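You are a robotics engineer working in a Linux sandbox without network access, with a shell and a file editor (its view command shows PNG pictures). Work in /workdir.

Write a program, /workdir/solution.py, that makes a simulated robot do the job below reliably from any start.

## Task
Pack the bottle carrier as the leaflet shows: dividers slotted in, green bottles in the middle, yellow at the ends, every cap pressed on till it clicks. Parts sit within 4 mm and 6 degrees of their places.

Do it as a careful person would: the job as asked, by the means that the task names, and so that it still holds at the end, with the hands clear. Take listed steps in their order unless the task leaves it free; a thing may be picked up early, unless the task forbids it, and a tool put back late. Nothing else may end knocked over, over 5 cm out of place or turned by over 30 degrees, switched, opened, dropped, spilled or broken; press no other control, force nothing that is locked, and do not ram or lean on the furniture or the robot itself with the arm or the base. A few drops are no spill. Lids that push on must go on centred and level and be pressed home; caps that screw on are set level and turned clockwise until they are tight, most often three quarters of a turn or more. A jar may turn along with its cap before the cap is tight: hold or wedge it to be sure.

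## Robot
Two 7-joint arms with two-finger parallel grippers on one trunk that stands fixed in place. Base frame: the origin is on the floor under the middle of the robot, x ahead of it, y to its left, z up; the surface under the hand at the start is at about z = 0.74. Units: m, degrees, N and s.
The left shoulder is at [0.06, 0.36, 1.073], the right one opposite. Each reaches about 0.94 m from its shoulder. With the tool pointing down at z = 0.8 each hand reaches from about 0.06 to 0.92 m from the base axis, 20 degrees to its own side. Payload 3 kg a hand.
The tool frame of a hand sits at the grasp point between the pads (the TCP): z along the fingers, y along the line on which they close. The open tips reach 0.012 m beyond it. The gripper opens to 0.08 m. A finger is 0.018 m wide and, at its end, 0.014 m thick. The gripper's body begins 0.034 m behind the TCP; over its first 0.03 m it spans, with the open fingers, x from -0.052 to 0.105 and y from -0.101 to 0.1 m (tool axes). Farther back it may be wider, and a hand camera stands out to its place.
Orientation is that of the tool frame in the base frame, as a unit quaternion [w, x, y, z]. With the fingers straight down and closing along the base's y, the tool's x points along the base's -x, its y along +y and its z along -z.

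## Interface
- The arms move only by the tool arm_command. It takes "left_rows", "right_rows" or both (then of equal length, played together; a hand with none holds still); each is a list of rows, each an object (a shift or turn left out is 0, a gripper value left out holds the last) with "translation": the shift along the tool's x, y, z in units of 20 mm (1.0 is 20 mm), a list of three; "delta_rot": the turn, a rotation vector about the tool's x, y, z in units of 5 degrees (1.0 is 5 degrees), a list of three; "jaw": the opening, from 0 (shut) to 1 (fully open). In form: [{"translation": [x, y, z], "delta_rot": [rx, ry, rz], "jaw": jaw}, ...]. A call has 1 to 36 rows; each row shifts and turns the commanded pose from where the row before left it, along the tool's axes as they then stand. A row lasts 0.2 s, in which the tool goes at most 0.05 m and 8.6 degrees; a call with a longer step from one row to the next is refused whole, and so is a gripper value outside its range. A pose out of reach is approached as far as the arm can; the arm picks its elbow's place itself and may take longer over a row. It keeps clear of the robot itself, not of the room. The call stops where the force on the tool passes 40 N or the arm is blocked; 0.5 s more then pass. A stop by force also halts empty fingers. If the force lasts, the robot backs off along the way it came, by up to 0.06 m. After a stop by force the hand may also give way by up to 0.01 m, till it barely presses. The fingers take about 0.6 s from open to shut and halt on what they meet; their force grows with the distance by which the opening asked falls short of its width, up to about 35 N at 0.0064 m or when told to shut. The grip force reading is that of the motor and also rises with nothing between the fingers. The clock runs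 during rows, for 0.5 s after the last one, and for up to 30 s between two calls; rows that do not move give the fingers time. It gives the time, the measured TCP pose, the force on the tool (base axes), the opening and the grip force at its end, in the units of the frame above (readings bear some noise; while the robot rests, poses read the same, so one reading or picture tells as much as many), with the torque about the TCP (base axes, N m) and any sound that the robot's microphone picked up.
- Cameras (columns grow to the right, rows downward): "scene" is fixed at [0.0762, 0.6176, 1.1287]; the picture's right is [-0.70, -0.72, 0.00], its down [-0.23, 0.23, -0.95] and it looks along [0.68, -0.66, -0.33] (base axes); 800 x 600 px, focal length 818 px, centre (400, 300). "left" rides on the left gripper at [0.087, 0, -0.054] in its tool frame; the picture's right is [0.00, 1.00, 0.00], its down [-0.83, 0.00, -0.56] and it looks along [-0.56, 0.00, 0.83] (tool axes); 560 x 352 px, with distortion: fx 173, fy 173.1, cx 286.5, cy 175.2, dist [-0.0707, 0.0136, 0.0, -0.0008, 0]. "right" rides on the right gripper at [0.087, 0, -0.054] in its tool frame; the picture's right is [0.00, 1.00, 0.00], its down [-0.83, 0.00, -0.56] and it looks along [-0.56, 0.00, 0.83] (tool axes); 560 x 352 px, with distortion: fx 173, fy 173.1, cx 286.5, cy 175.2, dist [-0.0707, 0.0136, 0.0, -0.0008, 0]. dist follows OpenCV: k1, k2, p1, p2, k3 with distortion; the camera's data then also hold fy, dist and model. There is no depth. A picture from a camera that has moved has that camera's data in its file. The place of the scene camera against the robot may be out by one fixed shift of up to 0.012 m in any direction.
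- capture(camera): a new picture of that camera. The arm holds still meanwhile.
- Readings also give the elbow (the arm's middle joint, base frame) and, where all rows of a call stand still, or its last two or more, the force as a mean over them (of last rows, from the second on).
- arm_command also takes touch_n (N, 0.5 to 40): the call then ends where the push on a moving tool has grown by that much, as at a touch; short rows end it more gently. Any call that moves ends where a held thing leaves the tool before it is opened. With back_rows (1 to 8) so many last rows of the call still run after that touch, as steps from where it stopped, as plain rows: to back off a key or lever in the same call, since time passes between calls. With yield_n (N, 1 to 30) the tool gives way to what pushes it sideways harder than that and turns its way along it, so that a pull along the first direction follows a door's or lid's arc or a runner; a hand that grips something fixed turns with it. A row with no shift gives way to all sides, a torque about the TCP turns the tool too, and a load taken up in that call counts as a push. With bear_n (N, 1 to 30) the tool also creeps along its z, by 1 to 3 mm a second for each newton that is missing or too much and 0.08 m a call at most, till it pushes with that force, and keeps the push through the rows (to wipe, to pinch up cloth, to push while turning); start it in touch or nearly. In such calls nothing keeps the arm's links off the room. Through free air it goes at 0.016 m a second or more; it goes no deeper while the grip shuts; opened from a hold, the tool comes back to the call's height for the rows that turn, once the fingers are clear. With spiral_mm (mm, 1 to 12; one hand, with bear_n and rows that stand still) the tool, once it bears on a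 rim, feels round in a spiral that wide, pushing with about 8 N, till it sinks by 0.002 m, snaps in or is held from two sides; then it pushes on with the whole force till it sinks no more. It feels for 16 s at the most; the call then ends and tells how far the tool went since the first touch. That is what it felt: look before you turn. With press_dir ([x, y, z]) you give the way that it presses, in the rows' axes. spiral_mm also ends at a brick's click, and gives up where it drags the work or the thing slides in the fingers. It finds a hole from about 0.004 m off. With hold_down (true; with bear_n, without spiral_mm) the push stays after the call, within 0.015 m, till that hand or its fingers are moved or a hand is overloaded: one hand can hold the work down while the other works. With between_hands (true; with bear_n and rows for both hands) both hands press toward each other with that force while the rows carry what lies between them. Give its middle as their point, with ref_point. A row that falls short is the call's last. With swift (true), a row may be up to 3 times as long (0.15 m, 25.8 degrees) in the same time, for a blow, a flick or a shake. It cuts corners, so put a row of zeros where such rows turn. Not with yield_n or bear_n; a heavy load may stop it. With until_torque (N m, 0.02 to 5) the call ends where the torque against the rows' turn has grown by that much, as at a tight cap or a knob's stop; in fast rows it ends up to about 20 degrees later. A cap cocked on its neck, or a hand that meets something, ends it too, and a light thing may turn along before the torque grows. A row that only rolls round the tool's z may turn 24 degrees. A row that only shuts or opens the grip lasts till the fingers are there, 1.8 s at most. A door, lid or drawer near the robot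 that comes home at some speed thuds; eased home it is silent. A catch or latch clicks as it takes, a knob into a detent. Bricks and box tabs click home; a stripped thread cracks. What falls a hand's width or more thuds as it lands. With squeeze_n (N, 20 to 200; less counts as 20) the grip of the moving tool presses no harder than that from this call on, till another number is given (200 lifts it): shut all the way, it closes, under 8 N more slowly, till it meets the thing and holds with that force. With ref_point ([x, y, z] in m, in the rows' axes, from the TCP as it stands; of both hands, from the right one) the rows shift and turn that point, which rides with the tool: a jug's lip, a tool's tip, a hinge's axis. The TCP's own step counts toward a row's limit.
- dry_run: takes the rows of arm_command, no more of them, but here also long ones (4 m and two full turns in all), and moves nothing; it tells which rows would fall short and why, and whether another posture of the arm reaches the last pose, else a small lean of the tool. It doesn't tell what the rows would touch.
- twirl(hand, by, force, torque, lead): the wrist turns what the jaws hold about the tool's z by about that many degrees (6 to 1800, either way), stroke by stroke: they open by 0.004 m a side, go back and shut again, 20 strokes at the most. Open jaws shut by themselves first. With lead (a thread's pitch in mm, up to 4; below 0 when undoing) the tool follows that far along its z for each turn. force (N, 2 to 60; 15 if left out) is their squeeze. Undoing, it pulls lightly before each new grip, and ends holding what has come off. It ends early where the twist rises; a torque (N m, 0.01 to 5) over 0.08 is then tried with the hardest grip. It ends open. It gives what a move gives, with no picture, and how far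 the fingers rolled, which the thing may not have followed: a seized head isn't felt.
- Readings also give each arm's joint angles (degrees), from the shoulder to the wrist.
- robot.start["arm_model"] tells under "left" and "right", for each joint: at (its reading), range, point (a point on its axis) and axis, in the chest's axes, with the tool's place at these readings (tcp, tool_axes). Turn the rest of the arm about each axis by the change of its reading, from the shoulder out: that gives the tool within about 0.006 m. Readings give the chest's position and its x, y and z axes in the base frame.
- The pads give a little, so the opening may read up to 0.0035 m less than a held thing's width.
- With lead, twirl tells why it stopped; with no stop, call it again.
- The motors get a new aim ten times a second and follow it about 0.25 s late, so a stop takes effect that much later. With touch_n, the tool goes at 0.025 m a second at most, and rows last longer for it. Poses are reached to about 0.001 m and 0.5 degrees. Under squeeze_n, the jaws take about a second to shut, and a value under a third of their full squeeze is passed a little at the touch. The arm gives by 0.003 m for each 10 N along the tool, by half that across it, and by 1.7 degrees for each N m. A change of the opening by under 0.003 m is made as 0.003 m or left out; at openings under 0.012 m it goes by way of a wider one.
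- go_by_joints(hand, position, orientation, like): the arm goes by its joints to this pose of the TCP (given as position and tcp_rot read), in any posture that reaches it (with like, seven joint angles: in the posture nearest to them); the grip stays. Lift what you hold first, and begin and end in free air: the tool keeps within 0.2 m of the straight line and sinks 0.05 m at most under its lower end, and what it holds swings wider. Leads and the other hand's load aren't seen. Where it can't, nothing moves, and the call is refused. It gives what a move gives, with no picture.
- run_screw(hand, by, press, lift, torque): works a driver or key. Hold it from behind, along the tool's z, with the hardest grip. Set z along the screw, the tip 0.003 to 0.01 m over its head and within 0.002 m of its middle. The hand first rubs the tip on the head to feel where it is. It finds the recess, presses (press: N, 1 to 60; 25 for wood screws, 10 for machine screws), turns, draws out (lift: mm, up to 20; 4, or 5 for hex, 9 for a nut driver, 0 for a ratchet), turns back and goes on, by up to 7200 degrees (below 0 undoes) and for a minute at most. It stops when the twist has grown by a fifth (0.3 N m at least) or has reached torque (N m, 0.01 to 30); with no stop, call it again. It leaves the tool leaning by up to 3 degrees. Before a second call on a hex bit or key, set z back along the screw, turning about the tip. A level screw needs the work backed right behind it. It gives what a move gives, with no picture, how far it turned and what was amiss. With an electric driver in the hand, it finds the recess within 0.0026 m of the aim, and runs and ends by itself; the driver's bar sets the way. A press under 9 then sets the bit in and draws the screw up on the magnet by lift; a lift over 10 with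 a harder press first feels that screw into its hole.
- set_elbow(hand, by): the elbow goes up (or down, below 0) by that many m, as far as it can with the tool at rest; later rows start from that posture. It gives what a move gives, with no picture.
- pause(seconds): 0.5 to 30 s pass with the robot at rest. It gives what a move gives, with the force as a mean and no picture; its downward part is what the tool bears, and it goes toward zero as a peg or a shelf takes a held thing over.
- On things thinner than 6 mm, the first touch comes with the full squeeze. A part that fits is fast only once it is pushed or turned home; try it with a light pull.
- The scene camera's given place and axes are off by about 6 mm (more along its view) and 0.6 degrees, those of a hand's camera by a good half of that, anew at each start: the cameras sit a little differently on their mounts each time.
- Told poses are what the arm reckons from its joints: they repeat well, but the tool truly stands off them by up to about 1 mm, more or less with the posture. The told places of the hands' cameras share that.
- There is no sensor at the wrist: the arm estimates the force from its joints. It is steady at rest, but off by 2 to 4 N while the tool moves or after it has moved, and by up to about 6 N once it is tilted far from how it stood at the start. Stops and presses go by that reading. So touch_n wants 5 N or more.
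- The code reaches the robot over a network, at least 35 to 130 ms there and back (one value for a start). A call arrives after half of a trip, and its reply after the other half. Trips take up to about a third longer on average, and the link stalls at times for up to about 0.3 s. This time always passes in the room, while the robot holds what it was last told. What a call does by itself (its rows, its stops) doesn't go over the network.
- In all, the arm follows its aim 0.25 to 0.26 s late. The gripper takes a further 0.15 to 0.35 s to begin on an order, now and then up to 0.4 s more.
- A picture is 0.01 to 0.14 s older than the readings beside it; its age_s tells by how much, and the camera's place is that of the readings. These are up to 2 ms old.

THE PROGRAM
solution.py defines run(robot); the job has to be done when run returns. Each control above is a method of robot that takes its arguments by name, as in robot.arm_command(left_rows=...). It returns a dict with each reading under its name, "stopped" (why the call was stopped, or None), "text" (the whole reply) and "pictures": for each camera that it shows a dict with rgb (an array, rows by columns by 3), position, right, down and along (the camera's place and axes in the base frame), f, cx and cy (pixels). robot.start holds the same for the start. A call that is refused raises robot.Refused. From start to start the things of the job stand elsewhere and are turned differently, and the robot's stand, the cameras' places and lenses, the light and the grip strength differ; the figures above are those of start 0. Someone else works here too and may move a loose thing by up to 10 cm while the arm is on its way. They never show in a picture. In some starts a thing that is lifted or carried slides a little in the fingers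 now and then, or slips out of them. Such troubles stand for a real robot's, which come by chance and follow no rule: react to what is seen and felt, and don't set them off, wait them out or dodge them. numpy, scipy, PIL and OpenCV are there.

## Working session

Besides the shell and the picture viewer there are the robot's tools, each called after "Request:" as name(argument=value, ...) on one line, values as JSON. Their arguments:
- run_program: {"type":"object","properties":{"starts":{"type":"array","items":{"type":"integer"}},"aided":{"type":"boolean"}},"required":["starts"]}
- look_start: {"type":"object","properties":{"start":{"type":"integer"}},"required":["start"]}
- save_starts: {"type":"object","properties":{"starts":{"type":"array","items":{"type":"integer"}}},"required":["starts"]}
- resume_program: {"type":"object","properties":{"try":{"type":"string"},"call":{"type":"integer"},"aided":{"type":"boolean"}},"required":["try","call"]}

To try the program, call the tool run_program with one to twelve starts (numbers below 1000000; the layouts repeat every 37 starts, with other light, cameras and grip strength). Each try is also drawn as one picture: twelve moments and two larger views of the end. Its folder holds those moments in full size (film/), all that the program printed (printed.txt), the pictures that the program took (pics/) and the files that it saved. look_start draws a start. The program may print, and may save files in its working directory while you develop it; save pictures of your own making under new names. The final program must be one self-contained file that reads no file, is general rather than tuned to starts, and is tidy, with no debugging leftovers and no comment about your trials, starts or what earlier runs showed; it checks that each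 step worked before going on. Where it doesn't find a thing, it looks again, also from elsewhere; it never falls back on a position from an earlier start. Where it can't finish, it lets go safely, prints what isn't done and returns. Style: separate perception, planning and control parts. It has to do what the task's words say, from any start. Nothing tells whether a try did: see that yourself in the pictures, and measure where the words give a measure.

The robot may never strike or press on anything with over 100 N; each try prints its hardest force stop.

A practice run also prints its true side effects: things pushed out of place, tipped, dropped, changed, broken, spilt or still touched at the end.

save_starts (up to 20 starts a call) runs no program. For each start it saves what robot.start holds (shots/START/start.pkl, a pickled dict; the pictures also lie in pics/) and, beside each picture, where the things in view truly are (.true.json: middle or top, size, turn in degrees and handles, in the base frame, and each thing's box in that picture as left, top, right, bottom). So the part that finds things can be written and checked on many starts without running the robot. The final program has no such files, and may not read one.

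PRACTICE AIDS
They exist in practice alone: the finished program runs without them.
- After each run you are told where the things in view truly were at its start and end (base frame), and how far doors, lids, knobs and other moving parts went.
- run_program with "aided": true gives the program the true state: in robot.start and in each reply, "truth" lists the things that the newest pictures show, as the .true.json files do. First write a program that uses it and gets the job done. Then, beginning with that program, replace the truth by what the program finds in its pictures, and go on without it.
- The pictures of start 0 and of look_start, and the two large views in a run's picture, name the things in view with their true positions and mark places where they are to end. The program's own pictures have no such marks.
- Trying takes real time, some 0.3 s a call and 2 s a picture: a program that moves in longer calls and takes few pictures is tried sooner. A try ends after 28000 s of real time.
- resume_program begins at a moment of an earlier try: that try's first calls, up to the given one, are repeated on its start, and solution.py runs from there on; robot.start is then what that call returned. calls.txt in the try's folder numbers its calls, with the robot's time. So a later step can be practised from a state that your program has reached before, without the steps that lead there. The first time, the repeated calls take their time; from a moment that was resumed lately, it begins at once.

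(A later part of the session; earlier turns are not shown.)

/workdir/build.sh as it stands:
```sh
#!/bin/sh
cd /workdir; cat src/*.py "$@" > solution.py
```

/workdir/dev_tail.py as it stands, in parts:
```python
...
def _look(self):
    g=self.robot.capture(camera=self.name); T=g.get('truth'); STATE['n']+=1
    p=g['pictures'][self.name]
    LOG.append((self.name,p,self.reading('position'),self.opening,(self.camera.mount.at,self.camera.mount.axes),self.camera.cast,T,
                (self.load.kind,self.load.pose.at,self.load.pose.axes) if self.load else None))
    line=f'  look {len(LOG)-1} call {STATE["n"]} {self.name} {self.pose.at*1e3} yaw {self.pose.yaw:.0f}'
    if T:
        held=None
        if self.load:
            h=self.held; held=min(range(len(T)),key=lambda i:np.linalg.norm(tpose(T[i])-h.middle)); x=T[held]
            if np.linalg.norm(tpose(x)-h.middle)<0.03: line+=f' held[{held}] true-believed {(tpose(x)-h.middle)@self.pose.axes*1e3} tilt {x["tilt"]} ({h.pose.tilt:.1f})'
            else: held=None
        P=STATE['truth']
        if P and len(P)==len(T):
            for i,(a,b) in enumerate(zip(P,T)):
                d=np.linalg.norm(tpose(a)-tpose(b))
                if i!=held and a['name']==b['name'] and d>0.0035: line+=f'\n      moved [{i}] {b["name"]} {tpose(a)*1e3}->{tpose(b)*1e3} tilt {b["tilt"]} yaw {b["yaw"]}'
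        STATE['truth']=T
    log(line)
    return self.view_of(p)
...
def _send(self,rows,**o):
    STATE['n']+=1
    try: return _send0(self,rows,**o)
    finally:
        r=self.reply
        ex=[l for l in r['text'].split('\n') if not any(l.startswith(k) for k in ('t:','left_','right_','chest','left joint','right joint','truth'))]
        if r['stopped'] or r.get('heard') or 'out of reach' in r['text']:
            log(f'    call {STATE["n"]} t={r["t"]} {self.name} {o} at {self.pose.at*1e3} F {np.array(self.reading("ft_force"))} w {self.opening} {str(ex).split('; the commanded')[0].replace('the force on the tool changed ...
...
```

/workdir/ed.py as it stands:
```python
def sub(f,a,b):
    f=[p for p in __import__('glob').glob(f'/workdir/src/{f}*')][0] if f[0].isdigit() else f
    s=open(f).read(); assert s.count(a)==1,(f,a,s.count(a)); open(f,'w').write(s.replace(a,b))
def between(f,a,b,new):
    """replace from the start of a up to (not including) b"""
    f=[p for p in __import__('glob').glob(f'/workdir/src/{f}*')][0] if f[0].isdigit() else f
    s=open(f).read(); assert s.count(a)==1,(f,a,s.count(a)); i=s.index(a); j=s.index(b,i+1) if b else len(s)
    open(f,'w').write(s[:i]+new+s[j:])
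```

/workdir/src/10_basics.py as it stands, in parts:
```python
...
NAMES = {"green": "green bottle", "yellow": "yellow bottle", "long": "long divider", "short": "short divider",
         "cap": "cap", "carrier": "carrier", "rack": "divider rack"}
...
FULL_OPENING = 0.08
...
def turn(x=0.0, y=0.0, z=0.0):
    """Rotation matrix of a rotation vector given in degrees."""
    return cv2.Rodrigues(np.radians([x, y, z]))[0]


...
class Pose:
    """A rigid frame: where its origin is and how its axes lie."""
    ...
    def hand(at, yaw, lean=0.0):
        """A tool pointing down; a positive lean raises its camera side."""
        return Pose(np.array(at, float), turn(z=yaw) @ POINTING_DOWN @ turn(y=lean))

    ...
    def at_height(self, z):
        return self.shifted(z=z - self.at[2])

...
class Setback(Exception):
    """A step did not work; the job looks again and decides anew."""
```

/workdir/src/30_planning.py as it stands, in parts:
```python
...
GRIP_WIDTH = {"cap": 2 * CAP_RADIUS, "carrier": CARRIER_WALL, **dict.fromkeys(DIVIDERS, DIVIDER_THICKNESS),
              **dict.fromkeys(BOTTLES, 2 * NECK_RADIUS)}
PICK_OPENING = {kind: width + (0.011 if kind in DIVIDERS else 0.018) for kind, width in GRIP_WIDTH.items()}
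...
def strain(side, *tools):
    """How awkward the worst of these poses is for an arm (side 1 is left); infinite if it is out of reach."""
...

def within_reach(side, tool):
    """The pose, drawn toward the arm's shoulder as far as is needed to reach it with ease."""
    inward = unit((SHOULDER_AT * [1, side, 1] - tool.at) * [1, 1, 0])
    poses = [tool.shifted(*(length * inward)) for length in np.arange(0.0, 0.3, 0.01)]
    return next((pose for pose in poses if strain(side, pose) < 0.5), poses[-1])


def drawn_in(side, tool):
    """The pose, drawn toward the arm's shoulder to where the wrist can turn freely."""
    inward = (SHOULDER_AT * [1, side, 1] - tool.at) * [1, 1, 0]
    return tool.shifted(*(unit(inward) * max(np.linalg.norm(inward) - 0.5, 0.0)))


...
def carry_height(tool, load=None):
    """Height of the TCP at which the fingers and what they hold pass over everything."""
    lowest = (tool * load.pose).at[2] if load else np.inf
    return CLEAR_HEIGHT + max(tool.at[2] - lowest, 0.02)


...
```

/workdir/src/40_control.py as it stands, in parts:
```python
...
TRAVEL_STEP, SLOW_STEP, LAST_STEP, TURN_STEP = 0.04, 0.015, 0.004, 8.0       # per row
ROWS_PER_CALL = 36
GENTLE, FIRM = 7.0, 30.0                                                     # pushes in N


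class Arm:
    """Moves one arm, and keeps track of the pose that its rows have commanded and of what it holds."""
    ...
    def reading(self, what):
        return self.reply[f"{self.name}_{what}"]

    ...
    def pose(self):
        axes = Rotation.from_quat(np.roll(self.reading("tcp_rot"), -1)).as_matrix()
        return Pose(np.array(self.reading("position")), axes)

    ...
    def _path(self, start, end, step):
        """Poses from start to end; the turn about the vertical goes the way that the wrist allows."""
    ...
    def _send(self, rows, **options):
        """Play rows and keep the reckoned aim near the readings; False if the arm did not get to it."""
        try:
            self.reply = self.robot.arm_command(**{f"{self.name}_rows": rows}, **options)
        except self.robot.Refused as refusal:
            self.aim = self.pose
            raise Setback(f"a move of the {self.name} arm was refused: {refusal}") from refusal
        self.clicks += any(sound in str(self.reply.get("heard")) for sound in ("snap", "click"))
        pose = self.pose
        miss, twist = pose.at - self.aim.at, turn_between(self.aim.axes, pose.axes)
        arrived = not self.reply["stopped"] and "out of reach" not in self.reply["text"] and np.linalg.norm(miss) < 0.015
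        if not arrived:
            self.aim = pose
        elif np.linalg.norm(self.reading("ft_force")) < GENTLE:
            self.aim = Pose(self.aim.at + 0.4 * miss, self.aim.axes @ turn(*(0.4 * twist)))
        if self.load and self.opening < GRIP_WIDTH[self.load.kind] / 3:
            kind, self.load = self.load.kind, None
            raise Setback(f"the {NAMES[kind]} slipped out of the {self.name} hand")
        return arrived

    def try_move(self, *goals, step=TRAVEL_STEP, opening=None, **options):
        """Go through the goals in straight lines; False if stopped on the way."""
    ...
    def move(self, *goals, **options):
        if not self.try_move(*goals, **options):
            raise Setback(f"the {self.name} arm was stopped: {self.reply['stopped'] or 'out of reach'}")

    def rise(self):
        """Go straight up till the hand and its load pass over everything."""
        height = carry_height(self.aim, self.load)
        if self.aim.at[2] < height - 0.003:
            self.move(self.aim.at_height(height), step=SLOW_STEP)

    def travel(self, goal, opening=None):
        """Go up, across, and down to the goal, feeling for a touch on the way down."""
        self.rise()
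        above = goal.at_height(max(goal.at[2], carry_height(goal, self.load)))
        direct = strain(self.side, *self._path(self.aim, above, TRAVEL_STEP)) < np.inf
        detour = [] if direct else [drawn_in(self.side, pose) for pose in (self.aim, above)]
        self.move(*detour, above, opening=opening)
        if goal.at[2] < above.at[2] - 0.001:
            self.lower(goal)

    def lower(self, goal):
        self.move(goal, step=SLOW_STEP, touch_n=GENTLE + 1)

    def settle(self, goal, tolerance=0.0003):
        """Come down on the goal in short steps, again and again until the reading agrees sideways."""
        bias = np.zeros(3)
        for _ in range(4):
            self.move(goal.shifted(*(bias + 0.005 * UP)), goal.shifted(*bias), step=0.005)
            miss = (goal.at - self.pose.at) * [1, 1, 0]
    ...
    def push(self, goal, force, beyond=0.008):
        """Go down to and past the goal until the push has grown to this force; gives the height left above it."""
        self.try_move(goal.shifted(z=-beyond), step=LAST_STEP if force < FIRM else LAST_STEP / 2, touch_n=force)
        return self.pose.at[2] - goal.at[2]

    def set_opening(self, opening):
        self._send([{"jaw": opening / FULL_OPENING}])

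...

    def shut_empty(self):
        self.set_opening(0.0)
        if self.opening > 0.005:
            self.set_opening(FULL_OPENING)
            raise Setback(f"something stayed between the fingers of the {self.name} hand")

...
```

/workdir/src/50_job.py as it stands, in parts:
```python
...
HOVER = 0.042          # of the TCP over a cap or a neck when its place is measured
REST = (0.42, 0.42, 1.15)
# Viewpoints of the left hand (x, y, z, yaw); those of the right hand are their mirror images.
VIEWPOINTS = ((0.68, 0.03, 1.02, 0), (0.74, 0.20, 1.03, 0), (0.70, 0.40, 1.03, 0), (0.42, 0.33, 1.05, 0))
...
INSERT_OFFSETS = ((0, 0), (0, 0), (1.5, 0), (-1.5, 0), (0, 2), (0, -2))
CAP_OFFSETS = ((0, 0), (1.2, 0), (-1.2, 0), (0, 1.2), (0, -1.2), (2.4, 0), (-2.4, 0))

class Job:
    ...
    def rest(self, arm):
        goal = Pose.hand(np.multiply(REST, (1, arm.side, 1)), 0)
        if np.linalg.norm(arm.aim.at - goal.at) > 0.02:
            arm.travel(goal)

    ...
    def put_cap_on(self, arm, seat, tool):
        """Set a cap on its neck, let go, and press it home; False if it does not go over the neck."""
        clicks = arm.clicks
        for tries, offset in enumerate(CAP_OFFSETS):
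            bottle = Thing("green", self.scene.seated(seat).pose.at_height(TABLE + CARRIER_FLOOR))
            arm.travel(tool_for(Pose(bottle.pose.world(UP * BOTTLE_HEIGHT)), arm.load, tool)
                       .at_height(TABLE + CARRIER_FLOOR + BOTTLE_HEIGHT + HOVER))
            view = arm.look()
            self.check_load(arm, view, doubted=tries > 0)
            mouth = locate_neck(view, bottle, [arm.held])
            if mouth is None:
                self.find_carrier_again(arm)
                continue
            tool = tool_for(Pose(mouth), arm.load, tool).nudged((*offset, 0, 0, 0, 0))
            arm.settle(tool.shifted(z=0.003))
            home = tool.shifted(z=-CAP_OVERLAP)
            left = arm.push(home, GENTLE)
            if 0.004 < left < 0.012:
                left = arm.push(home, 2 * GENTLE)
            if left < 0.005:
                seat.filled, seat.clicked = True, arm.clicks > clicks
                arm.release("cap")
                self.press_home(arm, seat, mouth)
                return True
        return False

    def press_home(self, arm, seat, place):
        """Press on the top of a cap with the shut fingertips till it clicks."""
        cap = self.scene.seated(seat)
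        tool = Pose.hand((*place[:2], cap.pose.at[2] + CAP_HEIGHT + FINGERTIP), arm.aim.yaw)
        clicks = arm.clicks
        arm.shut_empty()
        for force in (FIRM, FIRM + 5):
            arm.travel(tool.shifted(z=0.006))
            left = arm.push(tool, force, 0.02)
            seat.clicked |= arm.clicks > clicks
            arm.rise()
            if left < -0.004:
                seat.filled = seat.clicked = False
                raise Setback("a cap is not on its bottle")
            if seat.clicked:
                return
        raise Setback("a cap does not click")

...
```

```bash
cd /workdir && cat > e7.py <<'EOF'
def run(robot):
    robot.start['pictures']={h:robot.capture(camera=h)['pictures'][h] for h in ('left','right')}
    A=Arm(robot,'left')
    def txt(): return [l for l in A.reply['text'].split('\n') if not any(l.startswith(k) for k in ('t:','left_','right_','chest','left joint','right joint','truth'))]
    def st(s): print(s,A.pose.at*1e3,round(A.pose.yaw),A.reading('joint angles'),A.reading('elbow'),txt())
    st('start'); print(A.reply['right_joint angles'])
    A.try_move(Pose.hand((0.678,0.0,1.04),0)); st('moved')
    A.try_move(Pose.hand((0.678,0.0,1.04),0)); st('again')
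    A.try_move(Pose.hand((0.62,-0.02,1.04),-90)); st('second')
    A.try_move(Pose.hand(REST,0)); st('rest')
    A.try_move(Pose.hand((0.678,0.0,1.04),0)); st('moved')
    A.try_move(Pose.hand((0.678,0.0,0.92),0)); st('moved')
    A.try_move(Pose.hand((0.678,0.0,1.04),0)); st('moved')
    for by in (0.05,-0.05):
        A.reply=robot.set_elbow(hand='left',by=by); st('elbow')
EOF
./build.sh dev_tail.py e7.py
```

```text
(no output)
```

Request:
resume_program(try="022_start1", call=471, aided=true)

```text
start 1: the program ran to its end; ended at 932 s after 11 calls; force stops 0; side effects: none; picture: runs/026_start1/film.png
truly, at the start (base frame, m): long divider middle [0.846, -0.032, 0.773], turned -91.0 degrees; short divider middle [0.744, -0.029, 0.773], turned -91.0 degrees; short divider middle [0.778, -0.03, 0.773], turned -91.0 degrees; short divider middle [0.812, -0.031, 0.773], turned -91.0 degrees; refill bottle middle [0.68, 0.212, 0.809], turned 120.0 degrees; refill bottle middle [0.753, 0.11, 0.809], turned -54.0 degrees; refill bottle middle [0.679, 0.328, 0.809], turned 11.0 degrees; refill bottle middle [0.781, 0.319, 0.809], turned 74.0 degrees; refill bottle middle [0.651, -0.185, 0.809], turned 105.0 degrees; refill bottle middle [0.731, -0.179, 0.809], turned 149.0 degrees; refill bottle middle [0.67, -0.324, 0.809], turned -171.0 degrees; refill bottle middle [0.837, -0.188, 0.809], turned -104.0 degrees; bottle cap middle [0.418, 0.046, 0.751], turned -67.0 degrees; bottle cap middle [0.527, 0.166, 0.751], turned -153.0 degrees; bottle cap middle [0.541, 0.26, 0.751], turned 128.0 degrees; bottle cap middle [0.416, 0.316, 0.751], turned 46.0 degrees
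truly, at the end (base frame, m): long divider middle [0.623, 0.001, 0.772], turned -90.0 degrees; short divider middle [0.623, -0.052, 0.772], turned 0.0 degrees; short divider middle [0.623, 0.053, 0.772], turned 0.0 degrees; short divider middle [0.623, 0.001, 0.772], turned 180.0 degrees; refill bottle middle [0.599, 0.027, 0.813], turned 90.0 degrees; refill bottle middle [0.649, 0.078, 0.813], turned -39.0 degrees; refill bottle middle [0.597, 0.079, 0.813], turned -34.0 degrees; refill bottle middle [0.648, 0.027, 0.813], turned 74.0 degrees; refill bottle middle [0.649, -0.078, 0.813], turned 119.0 degrees; refill bottle middle [0.599, -0.027, 0.813], turned 150.0 degrees; refill bottle middle [0.649, -0.026, 0.813], turned -172.0 degrees; refill bottle middle [0.598, -0.077, 0.813], turned -73.0 degrees; bottle cap middle [0.648, 0.027, 0.877], turned -20.0 degrees; bottle cap middle [0.599, 0.027, 0.877], turned -123.0 degrees; bottle cap middle [0.597, 0.079, 0.877], turned 144.0 degrees; bottle cap middle [0.649, 0.078, 0.877], turned -44.0 degrees
start [647.5  27.9 924.7] -45 [160.1, -53.6, -115.4, 93.8, -52.1, 67.2, 12.9] [0.3442, 0.384, 1.232] []
[56.7, -57.8, -46.4, 137.0, -37.7, 90.6, 26.7]
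moved [ 675.4    2.3 1027.7] -5 [163.8, -69.0, -92.3, 74.8, -68.8, 93.5, 54.2] [0.367, 0.3642, 1.1831] ['left hand out of reach, approached as far as the arm can: row 6 (row 6: joint 1 at its end (1 is at the shoulder); short by 0.008 m and 3.0 degrees)']
again [ 676.6    3.2 1030.5] -4 [163.9, -68.7, -92.4, 74.4, -68.5, 93.7, 54.8] [0.3668, 0.3631, 1.1849] ['left hand out of reach, approached as far as the arm can: row 1 (row 1: joint 1 at its end (1 is at the shoulder); short by 0.007 m and 2.0 degrees)']
second [ 620.   -20.5 1039.2] -90 [160.7, -72.0, -84.7, 85.2, -72.8, 96.5, -22.7] [0.3689, 0.3809, 1.178] []
rest [ 417.8  419.  1149.3] 0 [78.6, -80.7, -49.1, 134.8, -52.7, 110.2, 43.9] [0.0611, 0.669, 1.1778] []
moved [ 677.7   -0.5 1040.4] 0 [52.4, 35.7, -30.8, 76.7, 18.3, 72.6, 21.1] [0.241, 0.194, 1.2879] []
moved [678.1  -0.4 920.2] 0 [51.0, 41.9, -27.1, 84.2, 20.9, 59.0, 19.3] [0.256, 0.1771, 1.259] []
moved [ 678.4    0.2 1041. ] 0 [52.0, 35.3, -30.2, 77.1, 17.9, 72.1, 20.7] [0.2411, 0.1962, 1.29] []
elbow [ 678.3   -0.1 1041.1] 0 [46.2, 33.7, -21.9, 77.3, 12.7, 71.2, 23.4] [0.2471, 0.209, 1.2938] ['left hand out of reach, approached as far as the arm can: row 1']
elbow [ 678.2   -0.4 1040.4] 0 [71.2, 50.2, -64.6, 75.1, 44.8, 81.0, 8.7] [0.216, 0.133, 1.2479] []
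```

```bash
cd /workdir && python - <<'EOF'
from ed import *
sub('30','''def within_reach(side, tool):''','''def rest_pose(side):
    return Pose.hand((0.42, 0.42 * side, 1.15), 0)


def within_reach(side, tool):''')
sub('40','''GENTLE, FIRM = 7.0, 30.0                                                     # pushes in N
''','''GENTLE, FIRM = 7.0, 30.0                                                     # pushes in N
SOFT_SQUEEZE, FULL_SQUEEZE = 20, 200
SHOULDER_TURN_LIMIT = 150
''')
between('40','''        arrived = not self.reply["stopped"] and''','''        if self.load and self.opening <''','''        pressing = np.linalg.norm(self.reading("ft_force")) >= GENTLE
        arrived = (not self.reply["stopped"] and "out of reach" not in self.reply["text"]
                   and (pressing or np.linalg.norm(miss) < 0.015))
        if not arrived:
            self.aim = pose
        elif not pressing:
            self.aim = Pose(self.aim.at + 0.4 * miss, self.aim.axes @ turn(*(0.4 * twist)))
''')
between('40','''    def travel(self, goal''','''    def lower(self''','''    def travel(self, goal, opening=None):
        """Go up, across, and down to the goal, feeling for a touch on the way down.

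        The shoulder can wind up toward the end of its range; going by way of the rest pose unwinds it.
        """
        self.rise()
        above = goal.at_height(max(goal.at[2], carry_height(goal, self.load)))
        direct = strain(self.side, *self._path(self.aim, above, TRAVEL_STEP)) < np.inf
        detour = [] if direct else [drawn_in(self.side, pose) for pose in (self.aim, above)]
        arrived = self.try_move(*detour, above, opening=opening)
        if self.reply["stopped"]:
            raise Setback(f"the {self.name} arm was stopped: {self.reply['stopped']}")
        if not arrived or abs(self.reading("joint angles")[0]) > SHOULDER_TURN_LIMIT:
            self.move(rest_pose(self.side), above)
        if goal.at[2] < above.at[2] - 0.001:
            self.lower(goal)

''')
between('40','''    def set_opening(self''','''    def shut_empty(self''','''    def set_opening(self, opening, **options):
        return self._send([{"jaw": opening / FULL_OPENING}], **options)

    def grip(self, kind):
        """Shut the fingers, softly while they centre the thing; open them again if they do not meet it."""
        self.set_opening(0.0, squeeze_n=SOFT_SQUEEZE)
        if not (self.set_opening(0.0, squeeze_n=FULL_SQUEEZE) and -0.002 < self.opening - GRIP_WIDTH[kind] < 0.007):
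            self.set_opening(PICK_OPENING[kind])
            raise Setback(f"the {self.name} hand did not get hold of the {NAMES[kind]}")

''')
sub('50','''REST = (0.42, 0.42, 1.15)
''','')
sub('50','''        goal = Pose.hand(np.multiply(REST, (1, arm.side, 1)), 0)
        if np.linalg.norm(arm.aim.at - goal.at) > 0.02:
            arm.travel(goal)''','''        if np.linalg.norm(arm.aim.at - rest_pose(arm.side).at) > 0.02:
            arm.travel(rest_pose(arm.side))''')
sub('50','''CAP_OFFSETS = ((0, 0), (1.2, 0), (-1.2, 0), (0, 1.2), (0, -1.2), (2.4, 0), (-2.4, 0))''',
'''CAP_OFFSETS = ((0, 0), (1.2, 0), (-1.2, 0), (0.6, 1.1), (0.6, -1.1), (-0.6, 1.1), (-0.6, -1.1), (2.4, 0), (-2.4, 0))''')
sub('50','''            if left < 0.005:
                seat.filled, seat.clicked''','''            if left < -0.004:
                raise Setback("the cap has met no bottle")
            if left < 0.005:
                seat.filled, seat.clicked''')
sub('50','left = arm.push(tool, force, 0.02)','left = arm.push(tool, force, 0.026)')
sub('dev_tail.py','''yaw {self.pose.yaw:.0f}'
    if T:''','''yaw {self.pose.yaw:.0f} j {self.reading("joint angles")[0]:.0f}'
    if T:''')
EOF
./build.sh dev_tail.py; cat ck.py
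```

```text
"""summary of tries from their logs"""
import sys,glob,re,os
for d in sorted(sum((glob.glob('runs/'+a) for a in sys.argv[1:]),[]),key=lambda d:(d[:8],int(d.split('start')[1]))):
    print('==',d[5:],' / '.join(l.strip()[:150] for l in open(d+'/printed.txt') if not l.startswith('Looking again')))
```

Request:
run_program(starts=[12,17,18,19,38,46], aided=true)

```text
start 12: the program ran to its end; ended at 840 s after 441 calls; force stops 0; side effects: none; picture: runs/027_start12/film.png
truly, at the start (base frame, m): long divider middle [0.844, 0.029, 0.773], turned -92.0 degrees; short divider middle [0.742, 0.032, 0.773], turned -92.0 degrees; short divider middle [0.776, 0.031, 0.773], turned -92.0 degrees; short divider middle [0.81, 0.03, 0.773], turned -92.0 degrees; refill bottle middle [0.675, 0.173, 0.809], turned -116.0 degrees; refill bottle middle [0.777, 0.152, 0.809], turned -52.0 degrees; refill bottle middle [0.682, 0.316, 0.809], turned 0.0 degrees; refill bottle middle [0.821, 0.239, 0.809], turned 56.0 degrees; refill bottle middle [0.766, -0.104, 0.809], turned 95.0 degrees; refill bottle middle [0.831, -0.186, 0.809], turned 175.0 degrees; refill bottle middle [0.683, -0.258, 0.809], turned 171.0 degrees; refill bottle middle [0.784, -0.272, 0.809], turned -112.0 degrees; bottle cap middle [0.563, 0.177, 0.751], turned 62.0 degrees; bottle cap middle [0.435, 0.212, 0.751], turned -140.0 degrees; bottle cap middle [0.611, 0.264, 0.751], turned 58.0 degrees; bottle cap middle [0.528, 0.295, 0.751], turned -17.0 degrees
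truly, at the end (base frame, m): long divider middle [0.64, -0.001, 0.772], turned -89.0 degrees; short divider middle [0.64, -0.052, 0.772], turned 1.0 degrees; short divider middle [0.64, 0.052, 0.772], turned -179.0 degrees; short divider middle [0.64, 0.0, 0.772], turned 1.0 degrees; refill bottle middle [0.665, 0.027, 0.813], turned -124.0 degrees; refill bottle middle [0.664, 0.076, 0.813], turned -51.0 degrees; refill bottle middle [0.611, 0.077, 0.813], turned 2.0 degrees; refill bottle middle [0.612, 0.026, 0.813], turned 28.0 degrees; refill bottle middle [0.666, -0.078, 0.813], turned 81.0 degrees; refill bottle middle [0.666, -0.027, 0.813], turned -153.0 degrees; refill bottle middle [0.615, -0.028, 0.813], turned 172.0 degrees; refill bottle middle [0.614, -0.08, 0.813], turned -81.0 degrees; bottle cap middle [0.518, 0.142, 0.751], turned -169.0 degrees; bottle cap middle [0.435, 0.212, 0.751], turned -140.0 degrees; bottle cap middle [0.611, 0.264, 0.751], turned 58.0 degrees; bottle cap middle [0.528, 0.295, 0.751], turned -17.0 degrees
!! call 296 look 67 in take: the cap slipped out of the left hand
Looking again: the cap slipped out of the left hand.
!! call 332 look 83 in survey: not found: cap
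Looking again: not found: cap.
!! call 368 look 99 in survey: not found: cap
Looking again: not found: cap.
!! call 404 look 115 in survey: not found: cap
Looking again: not found: cap.
!! call 440 look 131 in survey: not found: cap
Looking again: not found: cap.
Not done: 8 x cap.
calls 441 looks 132

start 17: the program ran to its end; ended at 1031 s after 519 calls; force stops 0; side effects: none; picture: runs/027_start17/film.png
truly, at the start (base frame, m): long divider middle [0.851, 0.0, 0.773], turned -86.0 degrees; short divider middle [0.749, -0.006, 0.773], turned -86.0 degrees; short divider middle [0.783, -0.004, 0.773], turned -86.0 degrees; short divider middle [0.817, -0.002, 0.773], turned -86.0 degrees; refill bottle middle [0.675, 0.214, 0.809], turned -114.0 degrees; refill bottle middle [0.808, 0.159, 0.809], turned -6.0 degrees; refill bottle middle [0.668, 0.317, 0.809], turned -10.0 degrees; refill bottle middle [0.753, 0.231, 0.809], turned 23.0 degrees; refill bottle middle [0.776, -0.122, 0.809], turned 112.0 degrees; refill bottle middle [0.829, -0.2, 0.809], turned 135.0 degrees; refill bottle middle [0.701, -0.192, 0.809], turned -160.0 degrees; refill bottle middle [0.855, -0.287, 0.809], turned -118.0 degrees; bottle cap middle [0.602, 0.202, 0.751], turned -167.0 degrees; bottle cap middle [0.466, 0.087, 0.751], turned 107.0 degrees; bottle cap middle [0.533, 0.235, 0.751], turned -96.0 degrees; bottle cap middle [0.478, 0.351, 0.751], turned 121.0 degrees
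truly, at the end (base frame, m): long divider middle [0.624, 0.0, 0.772], turned -90.0 degrees; short divider middle [0.625, -0.053, 0.772], turned -179.0 degrees; short divider middle [0.625, 0.052, 0.772], turned 0.0 degrees; short divider middle [0.625, -0.001, 0.772], turned 0.0 degrees; refill bottle middle [0.651, 0.026, 0.813], turned -114.0 degrees; refill bottle middle [0.598, 0.076, 0.813], turned -35.0 degrees; refill bottle middle [0.651, 0.077, 0.813], turned -24.0 degrees; refill bottle middle [0.599, 0.025, 0.813], turned 38.0 degrees; refill bottle middle [0.599, -0.08, 0.813], turned 128.0 degrees; refill bottle middle [0.651, -0.026, 0.813], turned 165.0 degrees; refill bottle middle [0.6, -0.029, 0.813], turned -146.0 degrees; refill bottle middle [0.649, -0.077, 0.813], turned -73.0 degrees; bottle cap middle [0.651, 0.026, 0.877], turned -157.0 degrees; bottle cap middle [0.599, 0.025, 0.877], turned 91.0 degrees; bottle cap middle [0.651, 0.077, 0.877], turned -80.0 degrees; bottle cap middle [0.598, 0.076, 0.877], turned 122.0 degrees
!! call 409 look 82 in take: the left arm was stopped: stopped in row 5 (left hand): the held thing left the tool; the commanded pose is now the measured one
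Looking again: the left arm was stopped: stopped in row 5 (left hand): the held thing left the tool; the commanded pose is now the measured one.
!! call 410 look 82 in put_cap_on: the cap slipped out of the left hand
Looking again: the cap slipped out of the left hand.
The carrier is packed.
calls 519 looks 105

start 18: the program ran to its end; ended at 657 s after 344 calls; force stops 0; side effects: none; picture: runs/027_start18/film.png
truly, at the start (base frame, m): long divider middle [0.896, 0.055, 0.773], turned -97.0 degrees; short divider middle [0.795, 0.067, 0.773], turned -97.0 degrees; short divider middle [0.828, 0.063, 0.773], turned -97.0 degrees; short divider middle [0.862, 0.059, 0.773], turned -97.0 degrees; refill bottle middle [0.69, 0.21, 0.809], turned -85.0 degrees; refill bottle middle [0.762, 0.204, 0.809], turned -62.0 degrees; refill bottle middle [0.844, 0.206, 0.809], turned -6.0 degrees; refill bottle middle [0.808, 0.284, 0.809], turned 46.0 degrees; refill bottle middle [0.651, -0.121, 0.809], turned 130.0 degrees; refill bottle middle [0.813, -0.155, 0.809], turned 128.0 degrees; refill bottle middle [0.727, -0.207, 0.809], turned -164.0 degrees; refill bottle middle [0.841, -0.256, 0.809], turned -96.0 degrees; bottle cap middle [0.588, 0.143, 0.751], turned -170.0 degrees; bottle cap middle [0.715, 0.325, 0.751], turned 54.0 degrees; bottle cap middle [0.498, 0.312, 0.751], turned -19.0 degrees; bottle cap middle [0.569, 0.378, 0.751], turned 91.0 degrees
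truly, at the end (base frame, m): long divider middle [0.673, 0.032, 0.772], turned -90.0 degrees; short divider middle [0.672, -0.019, 0.772], turned 180.0 degrees; short divider middle [0.673, 0.084, 0.772], turned 180.0 degrees; short divider middle [0.672, 0.032, 0.772], turned 0.0 degrees; refill bottle middle [0.646, 0.059, 0.813], turned -85.0 degrees; refill bottle middle [0.762, 0.204, 0.809], turned -62.0 degrees; refill bottle middle [0.844, 0.206, 0.809], turned -6.0 degrees; refill bottle middle [0.808, 0.284, 0.809], turned 46.0 degrees; refill bottle middle [0.651, -0.121, 0.809], turned 130.0 degrees; refill bottle middle [0.813, -0.155, 0.809], turned 129.0 degrees; refill bottle middle [0.784, -0.201, 0.763], turned -109.0 degrees; refill bottle middle [0.841, -0.257, 0.809], turned -96.0 degrees; bottle cap middle [0.583, 0.29, 0.751], turned -50.0 degrees; bottle cap middle [0.715, 0.325, 0.751], turned 54.0 degrees; bottle cap middle [0.498, 0.312, 0.751], turned -19.0 degrees; bottle cap middle [0.569, 0.378, 0.751], turned 91.0 degrees
!! call 199 look 51 in insert: the green bottle slipped out of the right hand
Looking again: the green bottle slipped out of the right hand.
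!! call 235 look 67 in survey: not found: green bottle
Looking again: not found: green bottle.
!! call 271 look 83 in survey: not found: green bottle
Looking again: not found: green bottle.
!! call 307 look 99 in survey: not found: green bottle
Looking again: not found: green bottle.
!! call 343 look 115 in survey: not found: green bottle
Looking again: not found: green bottle.
Not done: 3 x green bottle, 4 x yellow bottle, 8 x cap.
calls 344 looks 116

start 19: the program ran to its end; ended at 750 s after 378 calls; force stops 0; side effects: none; picture: runs/027_start19/film.png
truly, at the start (base frame, m): long divider middle [0.846, -0.015, 0.773], turned -89.0 degrees; short divider middle [0.744, -0.016, 0.773], turned -89.0 degrees; short divider middle [0.778, -0.016, 0.773], turned -89.0 degrees; short divider middle [0.812, -0.015, 0.773], turned -89.0 degrees; refill bottle middle [0.68, 0.19, 0.809], turned -89.0 degrees; refill bottle middle [0.786, 0.112, 0.809], turned -27.0 degrees; refill bottle middle [0.658, 0.322, 0.809], turned -5.0 degrees; refill bottle middle [0.8, 0.235, 0.809], turned 87.0 degrees; refill bottle middle [0.657, -0.193, 0.809], turned 20.0 degrees; refill bottle middle [0.767, -0.131, 0.809], turned -180.0 degrees; refill bottle middle [0.799, -0.211, 0.809], turned -169.0 degrees; refill bottle middle [0.727, -0.302, 0.809], turned -136.0 degrees; bottle cap middle [0.54, 0.162, 0.751], turned -21.0 degrees; bottle cap middle [0.604, 0.18, 0.751], turned 44.0 degrees; bottle cap middle [0.688, 0.264, 0.751], turned -106.0 degrees; bottle cap middle [0.622, 0.237, 0.751], turned 174.0 degrees
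truly, at the end (base frame, m): long divider middle [0.463, 0.042, 0.772], turned -90.0 degrees; short divider middle [0.462, -0.01, 0.772], turned -180.0 degrees; short divider middle [0.463, 0.095, 0.772], turned 0.0 degrees; short divider middle [0.464, 0.043, 0.772], turned 180.0 degrees; refill bottle middle [0.68, 0.19, 0.809], turned -89.0 degrees; refill bottle middle [0.544, 0.26, 0.809], turned -54.0 degrees; refill bottle middle [0.658, 0.322, 0.809], turned -5.0 degrees; refill bottle middle [0.8, 0.235, 0.809], turned 87.0 degrees; refill bottle middle [0.657, -0.193, 0.809], turned 20.0 degrees; refill bottle middle [0.659, -0.359, 0.809], turned 165.0 degrees; refill bottle middle [0.799, -0.211, 0.809], turned -169.0 degrees; refill bottle middle [0.727, -0.302, 0.809], turned -136.0 degrees; bottle cap middle [0.54, 0.162, 0.751], turned -21.0 degrees; bottle cap middle [0.604, 0.18, 0.751], turned 44.0 degrees; bottle cap middle [0.688, 0.264, 0.751], turned -106.0 degrees; bottle cap middle [0.622, 0.237, 0.751], turned 174.0 degrees
!! call 359 look 76 in put_down: the left arm was stopped: stopped in row 4 (left hand): the held thing left the tool; the commanded pose is now the measured one
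Looking again: the left arm was stopped: stopped in row 4 (left hand): the held thing left the tool; the commanded pose is now the measured one.
!! call 360 look 76 in put_down: the yellow bottle slipped out of the left hand
Looking again: the yellow bottle slipped out of the left hand.
Not done: 4 x green bottle, 4 x yellow bottle, 8 x cap.
calls 378 looks 85

start 38: the program ran to its end; ended at 895 s after 470 calls; force stops 0; side effects: none; picture: runs/027_start38/film.png
truly, at the start (base frame, m): long divider middle [0.846, -0.031, 0.773], turned -91.0 degrees; short divider middle [0.744, -0.029, 0.773], turned -91.0 degrees; short divider middle [0.778, -0.03, 0.773], turned -91.0 degrees; short divider middle [0.812, -0.031, 0.773], turned -91.0 degrees; refill bottle middle [0.68, 0.212, 0.809], turned 120.0 degrees; refill bottle middle [0.753, 0.111, 0.809], turned -54.0 degrees; refill bottle middle [0.679, 0.328, 0.809], turned 11.0 degrees; refill bottle middle [0.781, 0.319, 0.809], turned 74.0 degrees; refill bottle middle [0.651, -0.185, 0.809], turned 105.0 degrees; refill bottle middle [0.731, -0.179, 0.809], turned 150.0 degrees; refill bottle middle [0.67, -0.324, 0.809], turned -171.0 degrees; refill bottle middle [0.837, -0.187, 0.809], turned -104.0 degrees; bottle cap middle [0.418, 0.046, 0.751], turned -67.0 degrees; bottle cap middle [0.527, 0.167, 0.751], turned -153.0 degrees; bottle cap middle [0.541, 0.261, 0.751], turned 128.0 degrees; bottle cap middle [0.416, 0.316, 0.751], turned 46.0 degrees
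truly, at the end (base frame, m): long divider middle [0.624, 0.001, 0.772], turned -90.0 degrees; short divider middle [0.624, -0.051, 0.772], turned 0.0 degrees; short divider middle [0.624, 0.053, 0.772], turned -180.0 degrees; short divider middle [0.624, 0.001, 0.772], turned -180.0 degrees; refill bottle middle [0.649, 0.028, 0.813], turned 120.0 degrees; refill bottle middle [0.598, 0.079, 0.813], turned -39.0 degrees; refill bottle middle [0.65, 0.08, 0.813], turned -33.0 degrees; refill bottle middle [0.598, 0.028, 0.813], turned 74.0 degrees; refill bottle middle [0.598, -0.078, 0.813], turned 120.0 degrees; refill bottle middle [0.599, -0.025, 0.813], turned 179.0 degrees; refill bottle middle [0.651, -0.025, 0.813], turned -171.0 degrees; refill bottle middle [0.651, -0.077, 0.813], turned -73.0 degrees; bottle cap middle [0.598, 0.028, 0.877], turned -22.0 degrees; bottle cap middle [0.649, 0.028, 0.877], turned -123.0 degrees; bottle cap middle [0.65, 0.08, 0.877], turned 145.0 degrees; bottle cap middle [0.598, 0.079, 0.877], turned -43.0 degrees
The carrier is packed.
calls 470 looks 91

start 46: the program ran to its end; ended at 902 s after 473 calls; force stops 0; side effects: none; picture: runs/027_start46/film.png
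truly, at the start (base frame, m): long divider middle [0.833, 0.049, 0.773], turned -91.0 degrees; short divider middle [0.731, 0.051, 0.773], turned -91.0 degrees; short divider middle [0.765, 0.05, 0.773], turned -91.0 degrees; short divider middle [0.799, 0.05, 0.773], turned -91.0 degrees; refill bottle middle [0.665, 0.198, 0.809], turned -99.0 degrees; refill bottle middle [0.764, 0.191, 0.809], turned -10.0 degrees; refill bottle middle [0.677, 0.287, 0.809], turned -158.0 degrees; refill bottle middle [0.875, 0.266, 0.809], turned 72.0 degrees; refill bottle middle [0.687, -0.213, 0.809], turned 104.0 degrees; refill bottle middle [0.826, -0.166, 0.809], turned 136.0 degrees; refill bottle middle [0.657, -0.285, 0.809], turned -172.0 degrees; refill bottle middle [0.763, -0.289, 0.809], turned -121.0 degrees; bottle cap middle [0.492, 0.086, 0.751], turned -2.0 degrees; bottle cap middle [0.52, 0.156, 0.751], turned 63.0 degrees; bottle cap middle [0.46, 0.224, 0.751], turned -57.0 degrees; bottle cap middle [0.656, 0.367, 0.751], turned -38.0 degrees
truly, at the end (base frame, m): long divider middle [0.643, -0.001, 0.772], turned -90.0 degrees; short divider middle [0.642, -0.053, 0.772], turned 0.0 degrees; short divider middle [0.642, 0.051, 0.772], turned 0.0 degrees; short divider middle [0.642, -0.001, 0.772], turned 0.0 degrees; refill bottle middle [0.616, 0.025, 0.813], turned -114.0 degrees; refill bottle middle [0.616, 0.078, 0.813], turned -10.0 degrees; refill bottle middle [0.669, 0.078, 0.813], turned -158.0 degrees; refill bottle middle [0.669, 0.025, 0.813], turned 117.0 degrees; refill bottle middle [0.615, -0.08, 0.813], turned 135.0 degrees; refill bottle middle [0.616, -0.028, 0.813], turned 165.0 degrees; refill bottle middle [0.669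, -0.028, 0.813], turned -127.0 degrees; refill bottle middle [0.67, -0.078, 0.813], turned -122.0 degrees; bottle cap middle [0.669, 0.025, 0.877], turned -18.0 degrees; bottle cap middle [0.616, 0.025, 0.877], turned 78.0 degrees; bottle cap middle [0.669, 0.078, 0.877], turned -132.0 degrees; bottle cap middle [0.616, 0.078, 0.877], turned -38.0 degrees
!! call 223 look 54 in take: the yellow bottle slipped out of the right hand
Looking again: the yellow bottle slipped out of the right hand.
The carrier is packed.
calls 473 looks 97
```

```bash
cd /workdir && grep -v "^    " runs/027_start19/log.txt | grep -v "^  look" | cut -c1-220; echo; n=$(grep -n "!! call 296" runs/027_start12/log.txt | head -1 | cut -d: -f1); sed -n "$((n-8)),$((n+26))p" runs/027_start12/log.txt | cut -c1-330
```

```text
calibrate [call 0]
survey [call 28]
slide [call 46] slide(1.2,[-180.   40.    0.],[]) carrier[642.4   0.3]
slide [call 56] slide(5.4,[-130.   -2.   -0.],['yellow[786.3 111.9]', 'green[ 768.3 -131.8]']) rack[797.4 -15. ]
clear_away [call 56] ['yellow[786.3 111.9]', 'green[ 768.3 -131.8]'] ['rack[667.4 -16.9]']
take [call 56] opt(0.1,-1,yaw 60,lean 0) green[ 768.3 -131.8]
put_down [call 63] right ['rack[667.4 -16.9]']
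slide [call 69] slide(3.2,[-80.   -1.2  -0. ],['yellow[786.3 111.9]']) rack[797.4 -15. ]
clear_away [call 69] ['yellow[786.3 111.9]'] ['rack[717.4 -16.2]']
take [call 69] opt(0.3,1,yaw -30,lean 8) yellow[786.3 111.9]
put_down [call 76] left ['rack[717.4 -16.2]']
slide [call 82] slide(1.2,[-80.   -1.2  -0. ],[]) rack[797.4 -15. ]
take [call 93] opt(0.6,-1,yaw 91,lean 0) long[768.4 -16.3]
deliver [call 101] right seat:long[0. 0.]
insert [call 101] right seat:long[0. 0.] yaw 90 lean 0
take [call 112] opt(0.4,-1,yaw 91,lean 0) short[734.4 -16.8]
deliver [call 121] right seat:short[0. 0.]
insert [call 121] right seat:short[0. 0.] yaw 0 lean 0
take [call 131] opt(0.4,1,yaw -89,lean 0) short[700.4 -17.3]
deliver [call 140] left seat:short[ 0. 52.]
insert [call 140] left seat:short[ 0. 52.] yaw 0 lean 0
slide [call 153] slide(0.4,[70.   1.1  0. ],[]) rack[717.4 -17.1]
take [call 164] opt(0.1,-1,yaw 94,lean 0) short[739.  -17.7]
deliver [call 172] right seat:short[  0. -52.]
insert [call 172] right seat:short[  0. -52.] yaw 0 lean 0
slide [call 182] slide(1.3,[177.4 -23.6   0. ],['cap[539.4 161.9]']) carrier[464.9  41.9]
clear_away [call 182] ['cap[539.4 161.9]'] ['carrier[642.4  18.3]']
take [call 182] opt(0.0,1,yaw -60,lean 0) yellow[542.3 260.8]
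put_down [call 189] left ['carrier[642.4  18.3]']
slide [call 195] slide(1.3,[177.4 -23.6   0. ],['cap[539.4 161.9]']) carrier[464.9  41.9]
clear_away [call 195] ['cap[539.4 161.9]'] ['carrier[642.4  18.3]']
take [call 195] opt(0.0,1,yaw -60,lean 0) yellow[543.2 259.8]
put_down [call 201] left ['carrier[642.4  18.3]']
slide [call 207] slide(1.3,[177.4 -23.6   0. ],['cap[539.4 161.9]']) carrier[464.9  41.9]
clear_away [call 207] ['cap[539.4 161.9]'] ['carrier[642.4  18.3]']
take [call 207] opt(0.0,1,yaw -60,lean 0) yellow[543.3 260.1]
put_down [call 213] left ['carrier[642.4  18.3]']
slide [call 219] slide(1.3,[177.4 -23.6   0. ],['cap[539.4 161.9]']) carrier[464.9  41.9]
clear_away [call 219] ['cap[539.4 161.9]'] ['carrier[642.4  18.3]']
take [call 219] opt(0.0,1,yaw -60,lean 0) yellow[543.4 260.4]
put_down [call 225] left ['carrier[642.4  18.3]']
slide [call 231] slide(1.3,[177.4 -23.6   0. ],['cap[539.4 161.9]']) carrier[464.9  41.9]
clear_away [call 231] ['cap[539.4 161.9]'] ['carrier[642.4  18.3]']
take [call 231] opt(0.0,1,yaw -60,lean 0) yellow[543.5 259.8]
put_down [call 237] left ['carrier[642.4  18.3]']
slide [call 243] slide(1.3,[177.4 -23.6   0. ],['cap[539.4 161.9]']) carrier[464.9  41.9]
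clear_away [call 243] ['cap[539.4 161.9]'] ['carrier[642.4  18.3]']
take [call 243] opt(0.0,1,yaw -60,lean 0) yellow[543.8 260.5]
put_down [call 249] left ['carrier[642.4  18.3]']
slide [call 255] slide(1.3,[177.4 -23.6   0. ],['cap[539.4 161.9]']) carrier[464.9  41.9]
clear_away [call 255] ['cap[539.4 161.9]'] ['carrier[642.4  18.3]']
take [call 255] opt(0.0,1,yaw -60,lean 0) yellow[543. 260.]
put_down [call 261] left ['carrier[642.4  18.3]']
slide [call 267] slide(1.3,[177.4 -23.6   0. ],['cap[539.4 161.9]']) carrier[464.9  41.9]
clear_away [call 267] ['cap[539.4 161.9]'] ['carrier[642.4  18.3]']
take [call 267] opt(0.0,1,yaw -60,lean 0) yellow[543.9 260.1]
put_down [call 273] left ['carrier[642.4  18.3]']
slide [call 279] slide(1.3,[177.4 -23.6   0. ],['cap[539.4 161.9]']) carrier[464.9  41.9]
clear_away [call 279] ['cap[539.4 161.9]'] ['carrier[642.4  18.3]']
take [call 279] opt(0.0,1,yaw -60,lean 0) yellow[543.1 260. ]
put_down [call 285] left ['carrier[642.4  18.3]']
slide [call 291] slide(1.3,[177.4 -23.6   0. ],['cap[539.4 161.9]']) carrier[464.9  41.9]
clear_away [call 291] ['cap[539.4 161.9]'] ['carrier[642.4  18.3]']
take [call 291] opt(0.0,1,yaw -60,lean 0) yellow[543.9 260.6]
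put_down [call 297] left ['carrier[642.4  18.3]']
slide [call 303] slide(1.3,[177.4 -23.6   0. ],['cap[539.4 161.9]']) carrier[464.9  41.9]
clear_away [call 303] ['cap[539.4 161.9]'] ['carrier[642.4  18.3]']
take [call 303] opt(0.0,1,yaw -60,lean 0) yellow[543.  259.2]
put_down [call 309] left ['carrier[642.4  18.3]']
slide [call 315] slide(1.3,[177.4 -23.6   0. ],['cap[539.4 161.9]']) carrier[464.9  41.9]
clear_away [call 315] ['cap[539.4 161.9]'] ['carrier[642.4  18.3]']
take [call 315] opt(0.0,1,yaw -60,lean 0) yellow[543.4 260.6]
put_down [call 321] left ['carrier[642.4  18.3]']
slide [call 327] slide(1.3,[177.4 -23.6   0. ],['cap[539.4 161.9]']) carrier[464.9  41.9]
clear_away [call 327] ['cap[539.4 161.9]'] ['carrier[642.4  18.3]']
take [call 327] opt(0.0,1,yaw -60,lean 0) yellow[543.3 260.7]
put_down [call 333] left ['carrier[642.4  18.3]']
slide [call 339] slide(1.3,[177.4 -23.6   0. ],['cap[539.4 161.9]']) carrier[464.9  41.9]
clear_away [call 339] ['cap[539.4 161.9]'] ['carrier[642.4  18.3]']
take [call 339] opt(0.0,1,yaw -60,lean 0) yellow[543.3 260. ]
put_down [call 345] left ['carrier[642.4  18.3]']
slide [call 351] slide(1.3,[177.4 -23.6   0. ],['cap[539.4 161.9]']) carrier[464.9  41.9]
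clear_away [call 351] ['cap[539.4 161.9]'] ['carrier[642.4  18.3]']
take [call 351] opt(0.0,1,yaw -60,lean 0) yellow[543.5 260.2]
put_down [call 357] left ['carrier[642.4  18.3]']
!! call 359 look 76 in put_down: the left arm was stopped: stopped in row 4 (left hand): the held thing left the tool; the commanded pose is now the measured one
put_down [call 359] left
!! call 360 look 76 in put_down: the yellow bottle slipped out of the left hand
survey [call 360]
calls 378 looks 85

take [call 287] opt(0.0,1,yaw -60,lean 0) cap[561.6 177.5]
  look 66 call 290 left [561.4 177.5 924.8] yaw -60 j 16
      moved [8] refill bottle [666. -77. 974.]->[666. -78. 813.] tilt 0 yaw 81.0
    locate cap True sup 1.00 n 18 weak 1.00 v [0.1 0.2] true-est [ 1.3 -0.8  0. ] dyaw -28.0
  look 67 call 292 left [561.9 177.4 803.9] yaw -60 j 16
    locate cap True sup 1.00 n 18 weak 1.00 v [-0.1  0.2] true-est [ 1.3 -1.   0. ] dyaw -28.0
    grip cap w 0.029 at [561.5 177.8 755.8] F 32.3
    call 296 t=608.4 left {} at [560.3 177.8 852.9] F [-0.6 -1.6  0.7] w 0.0024 ['stopped in row 7 (left hand): the held thing left the tool 
!! call 296 look 67 in take: the cap slipped out of the left hand
survey [call 296]
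  look 68 call 299 left [ 679.2   29.3 1020. ] yaw 0 j 27
      moved [12] bottle cap [563. 177. 751.]->[518. 142. 751.] tilt 180 yaw -169.0
  look 69 call 301 left [ 740.2  200.7 1029.7] yaw 0 j 15
  look 70 call 303 left [ 700.3  400.2 1029.1] yaw 0 j 2
  look 71 call 305 left [ 420.2  331.2 1050.3] yaw 0 j 6
  look 72 call 308 right [ 679.1  -28.6 1018.6] yaw 0 j 14
  look 73 call 310 right [ 739.9 -199.4 1029.9] yaw 0 j 2
  look 74 call 312 right [ 700.2 -400.4 1030.1] yaw 0 j -12
  look 75 call 314 right [ 419.3 -329.8 1049.9] yaw 0 j -8
    carrier_in sup 0.91 n 126 weak 0.79 v [ 0.7 -0.7 -0.2] [639.3  -0.5] 1.0
    seen_in_seat seat:cap[26. 26.] False sup 0.24 n 17 weak 0.17 v [ 2.9 -0.3]
    seen_in_seat seat:cap[-26.  26.] False sup 0.16 n 10 weak 0.11 v [-0.7  0.7]
    seen_in_seat seat:cap[ 26. -26.] False sup 0.18 n 13 weak 0.11 v [2.7 0.2]
    seen_in_seat seat:cap[-26. -26.] False sup 0.14 n 8 weak 0.06 v [1.3 0.3]
    seen_in_seat seat:cap[26. 78.] False sup 0.17 n 11 weak 0.11 v [0.  0.4]
    seen_in_seat seat:cap[-26.  78.] False sup 0.15 n 9 weak 0.06 v [-0.2  2.8]
    seen_in_seat seat:cap[ 26. -78.] False sup 0.16 n 11 weak 0.07 v [1.9 1. ]
    seen_in_seat seat:cap[-26. -78.] False sup 0.22 n 14 weak 0.09 v [ 0.5 -3. ]
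    read_scene missing ['cap'] carrier [639.3  -0.5] rack [798.  29.] -4.0 c[ 638.6 -179.7] c[ 595.9 -329.3] c[610.1 264.1] c[ 618.  -416.3] c[ 568.  -207.1] c[526.5 294.8] c[433.8 211.7]
  look 76 call 317 left [519.4  99.3 999.8] yaw -0 j 16
  look 77 call 319 left [719.8 139.6 980.3] yaw -90 j 5
  look 78 call 321 left [759.5 320.2 979.8] yaw -70 j -5
  look 79 call 323 left [560.1 359.3 979.8] yaw 40 j 1
  look 80 call 326 right [520.4 -99.7 999.5] yaw 0 j -1
  look 81 call 328 right [ 719.9 -140.5  980.6] yaw 90 j -8
```

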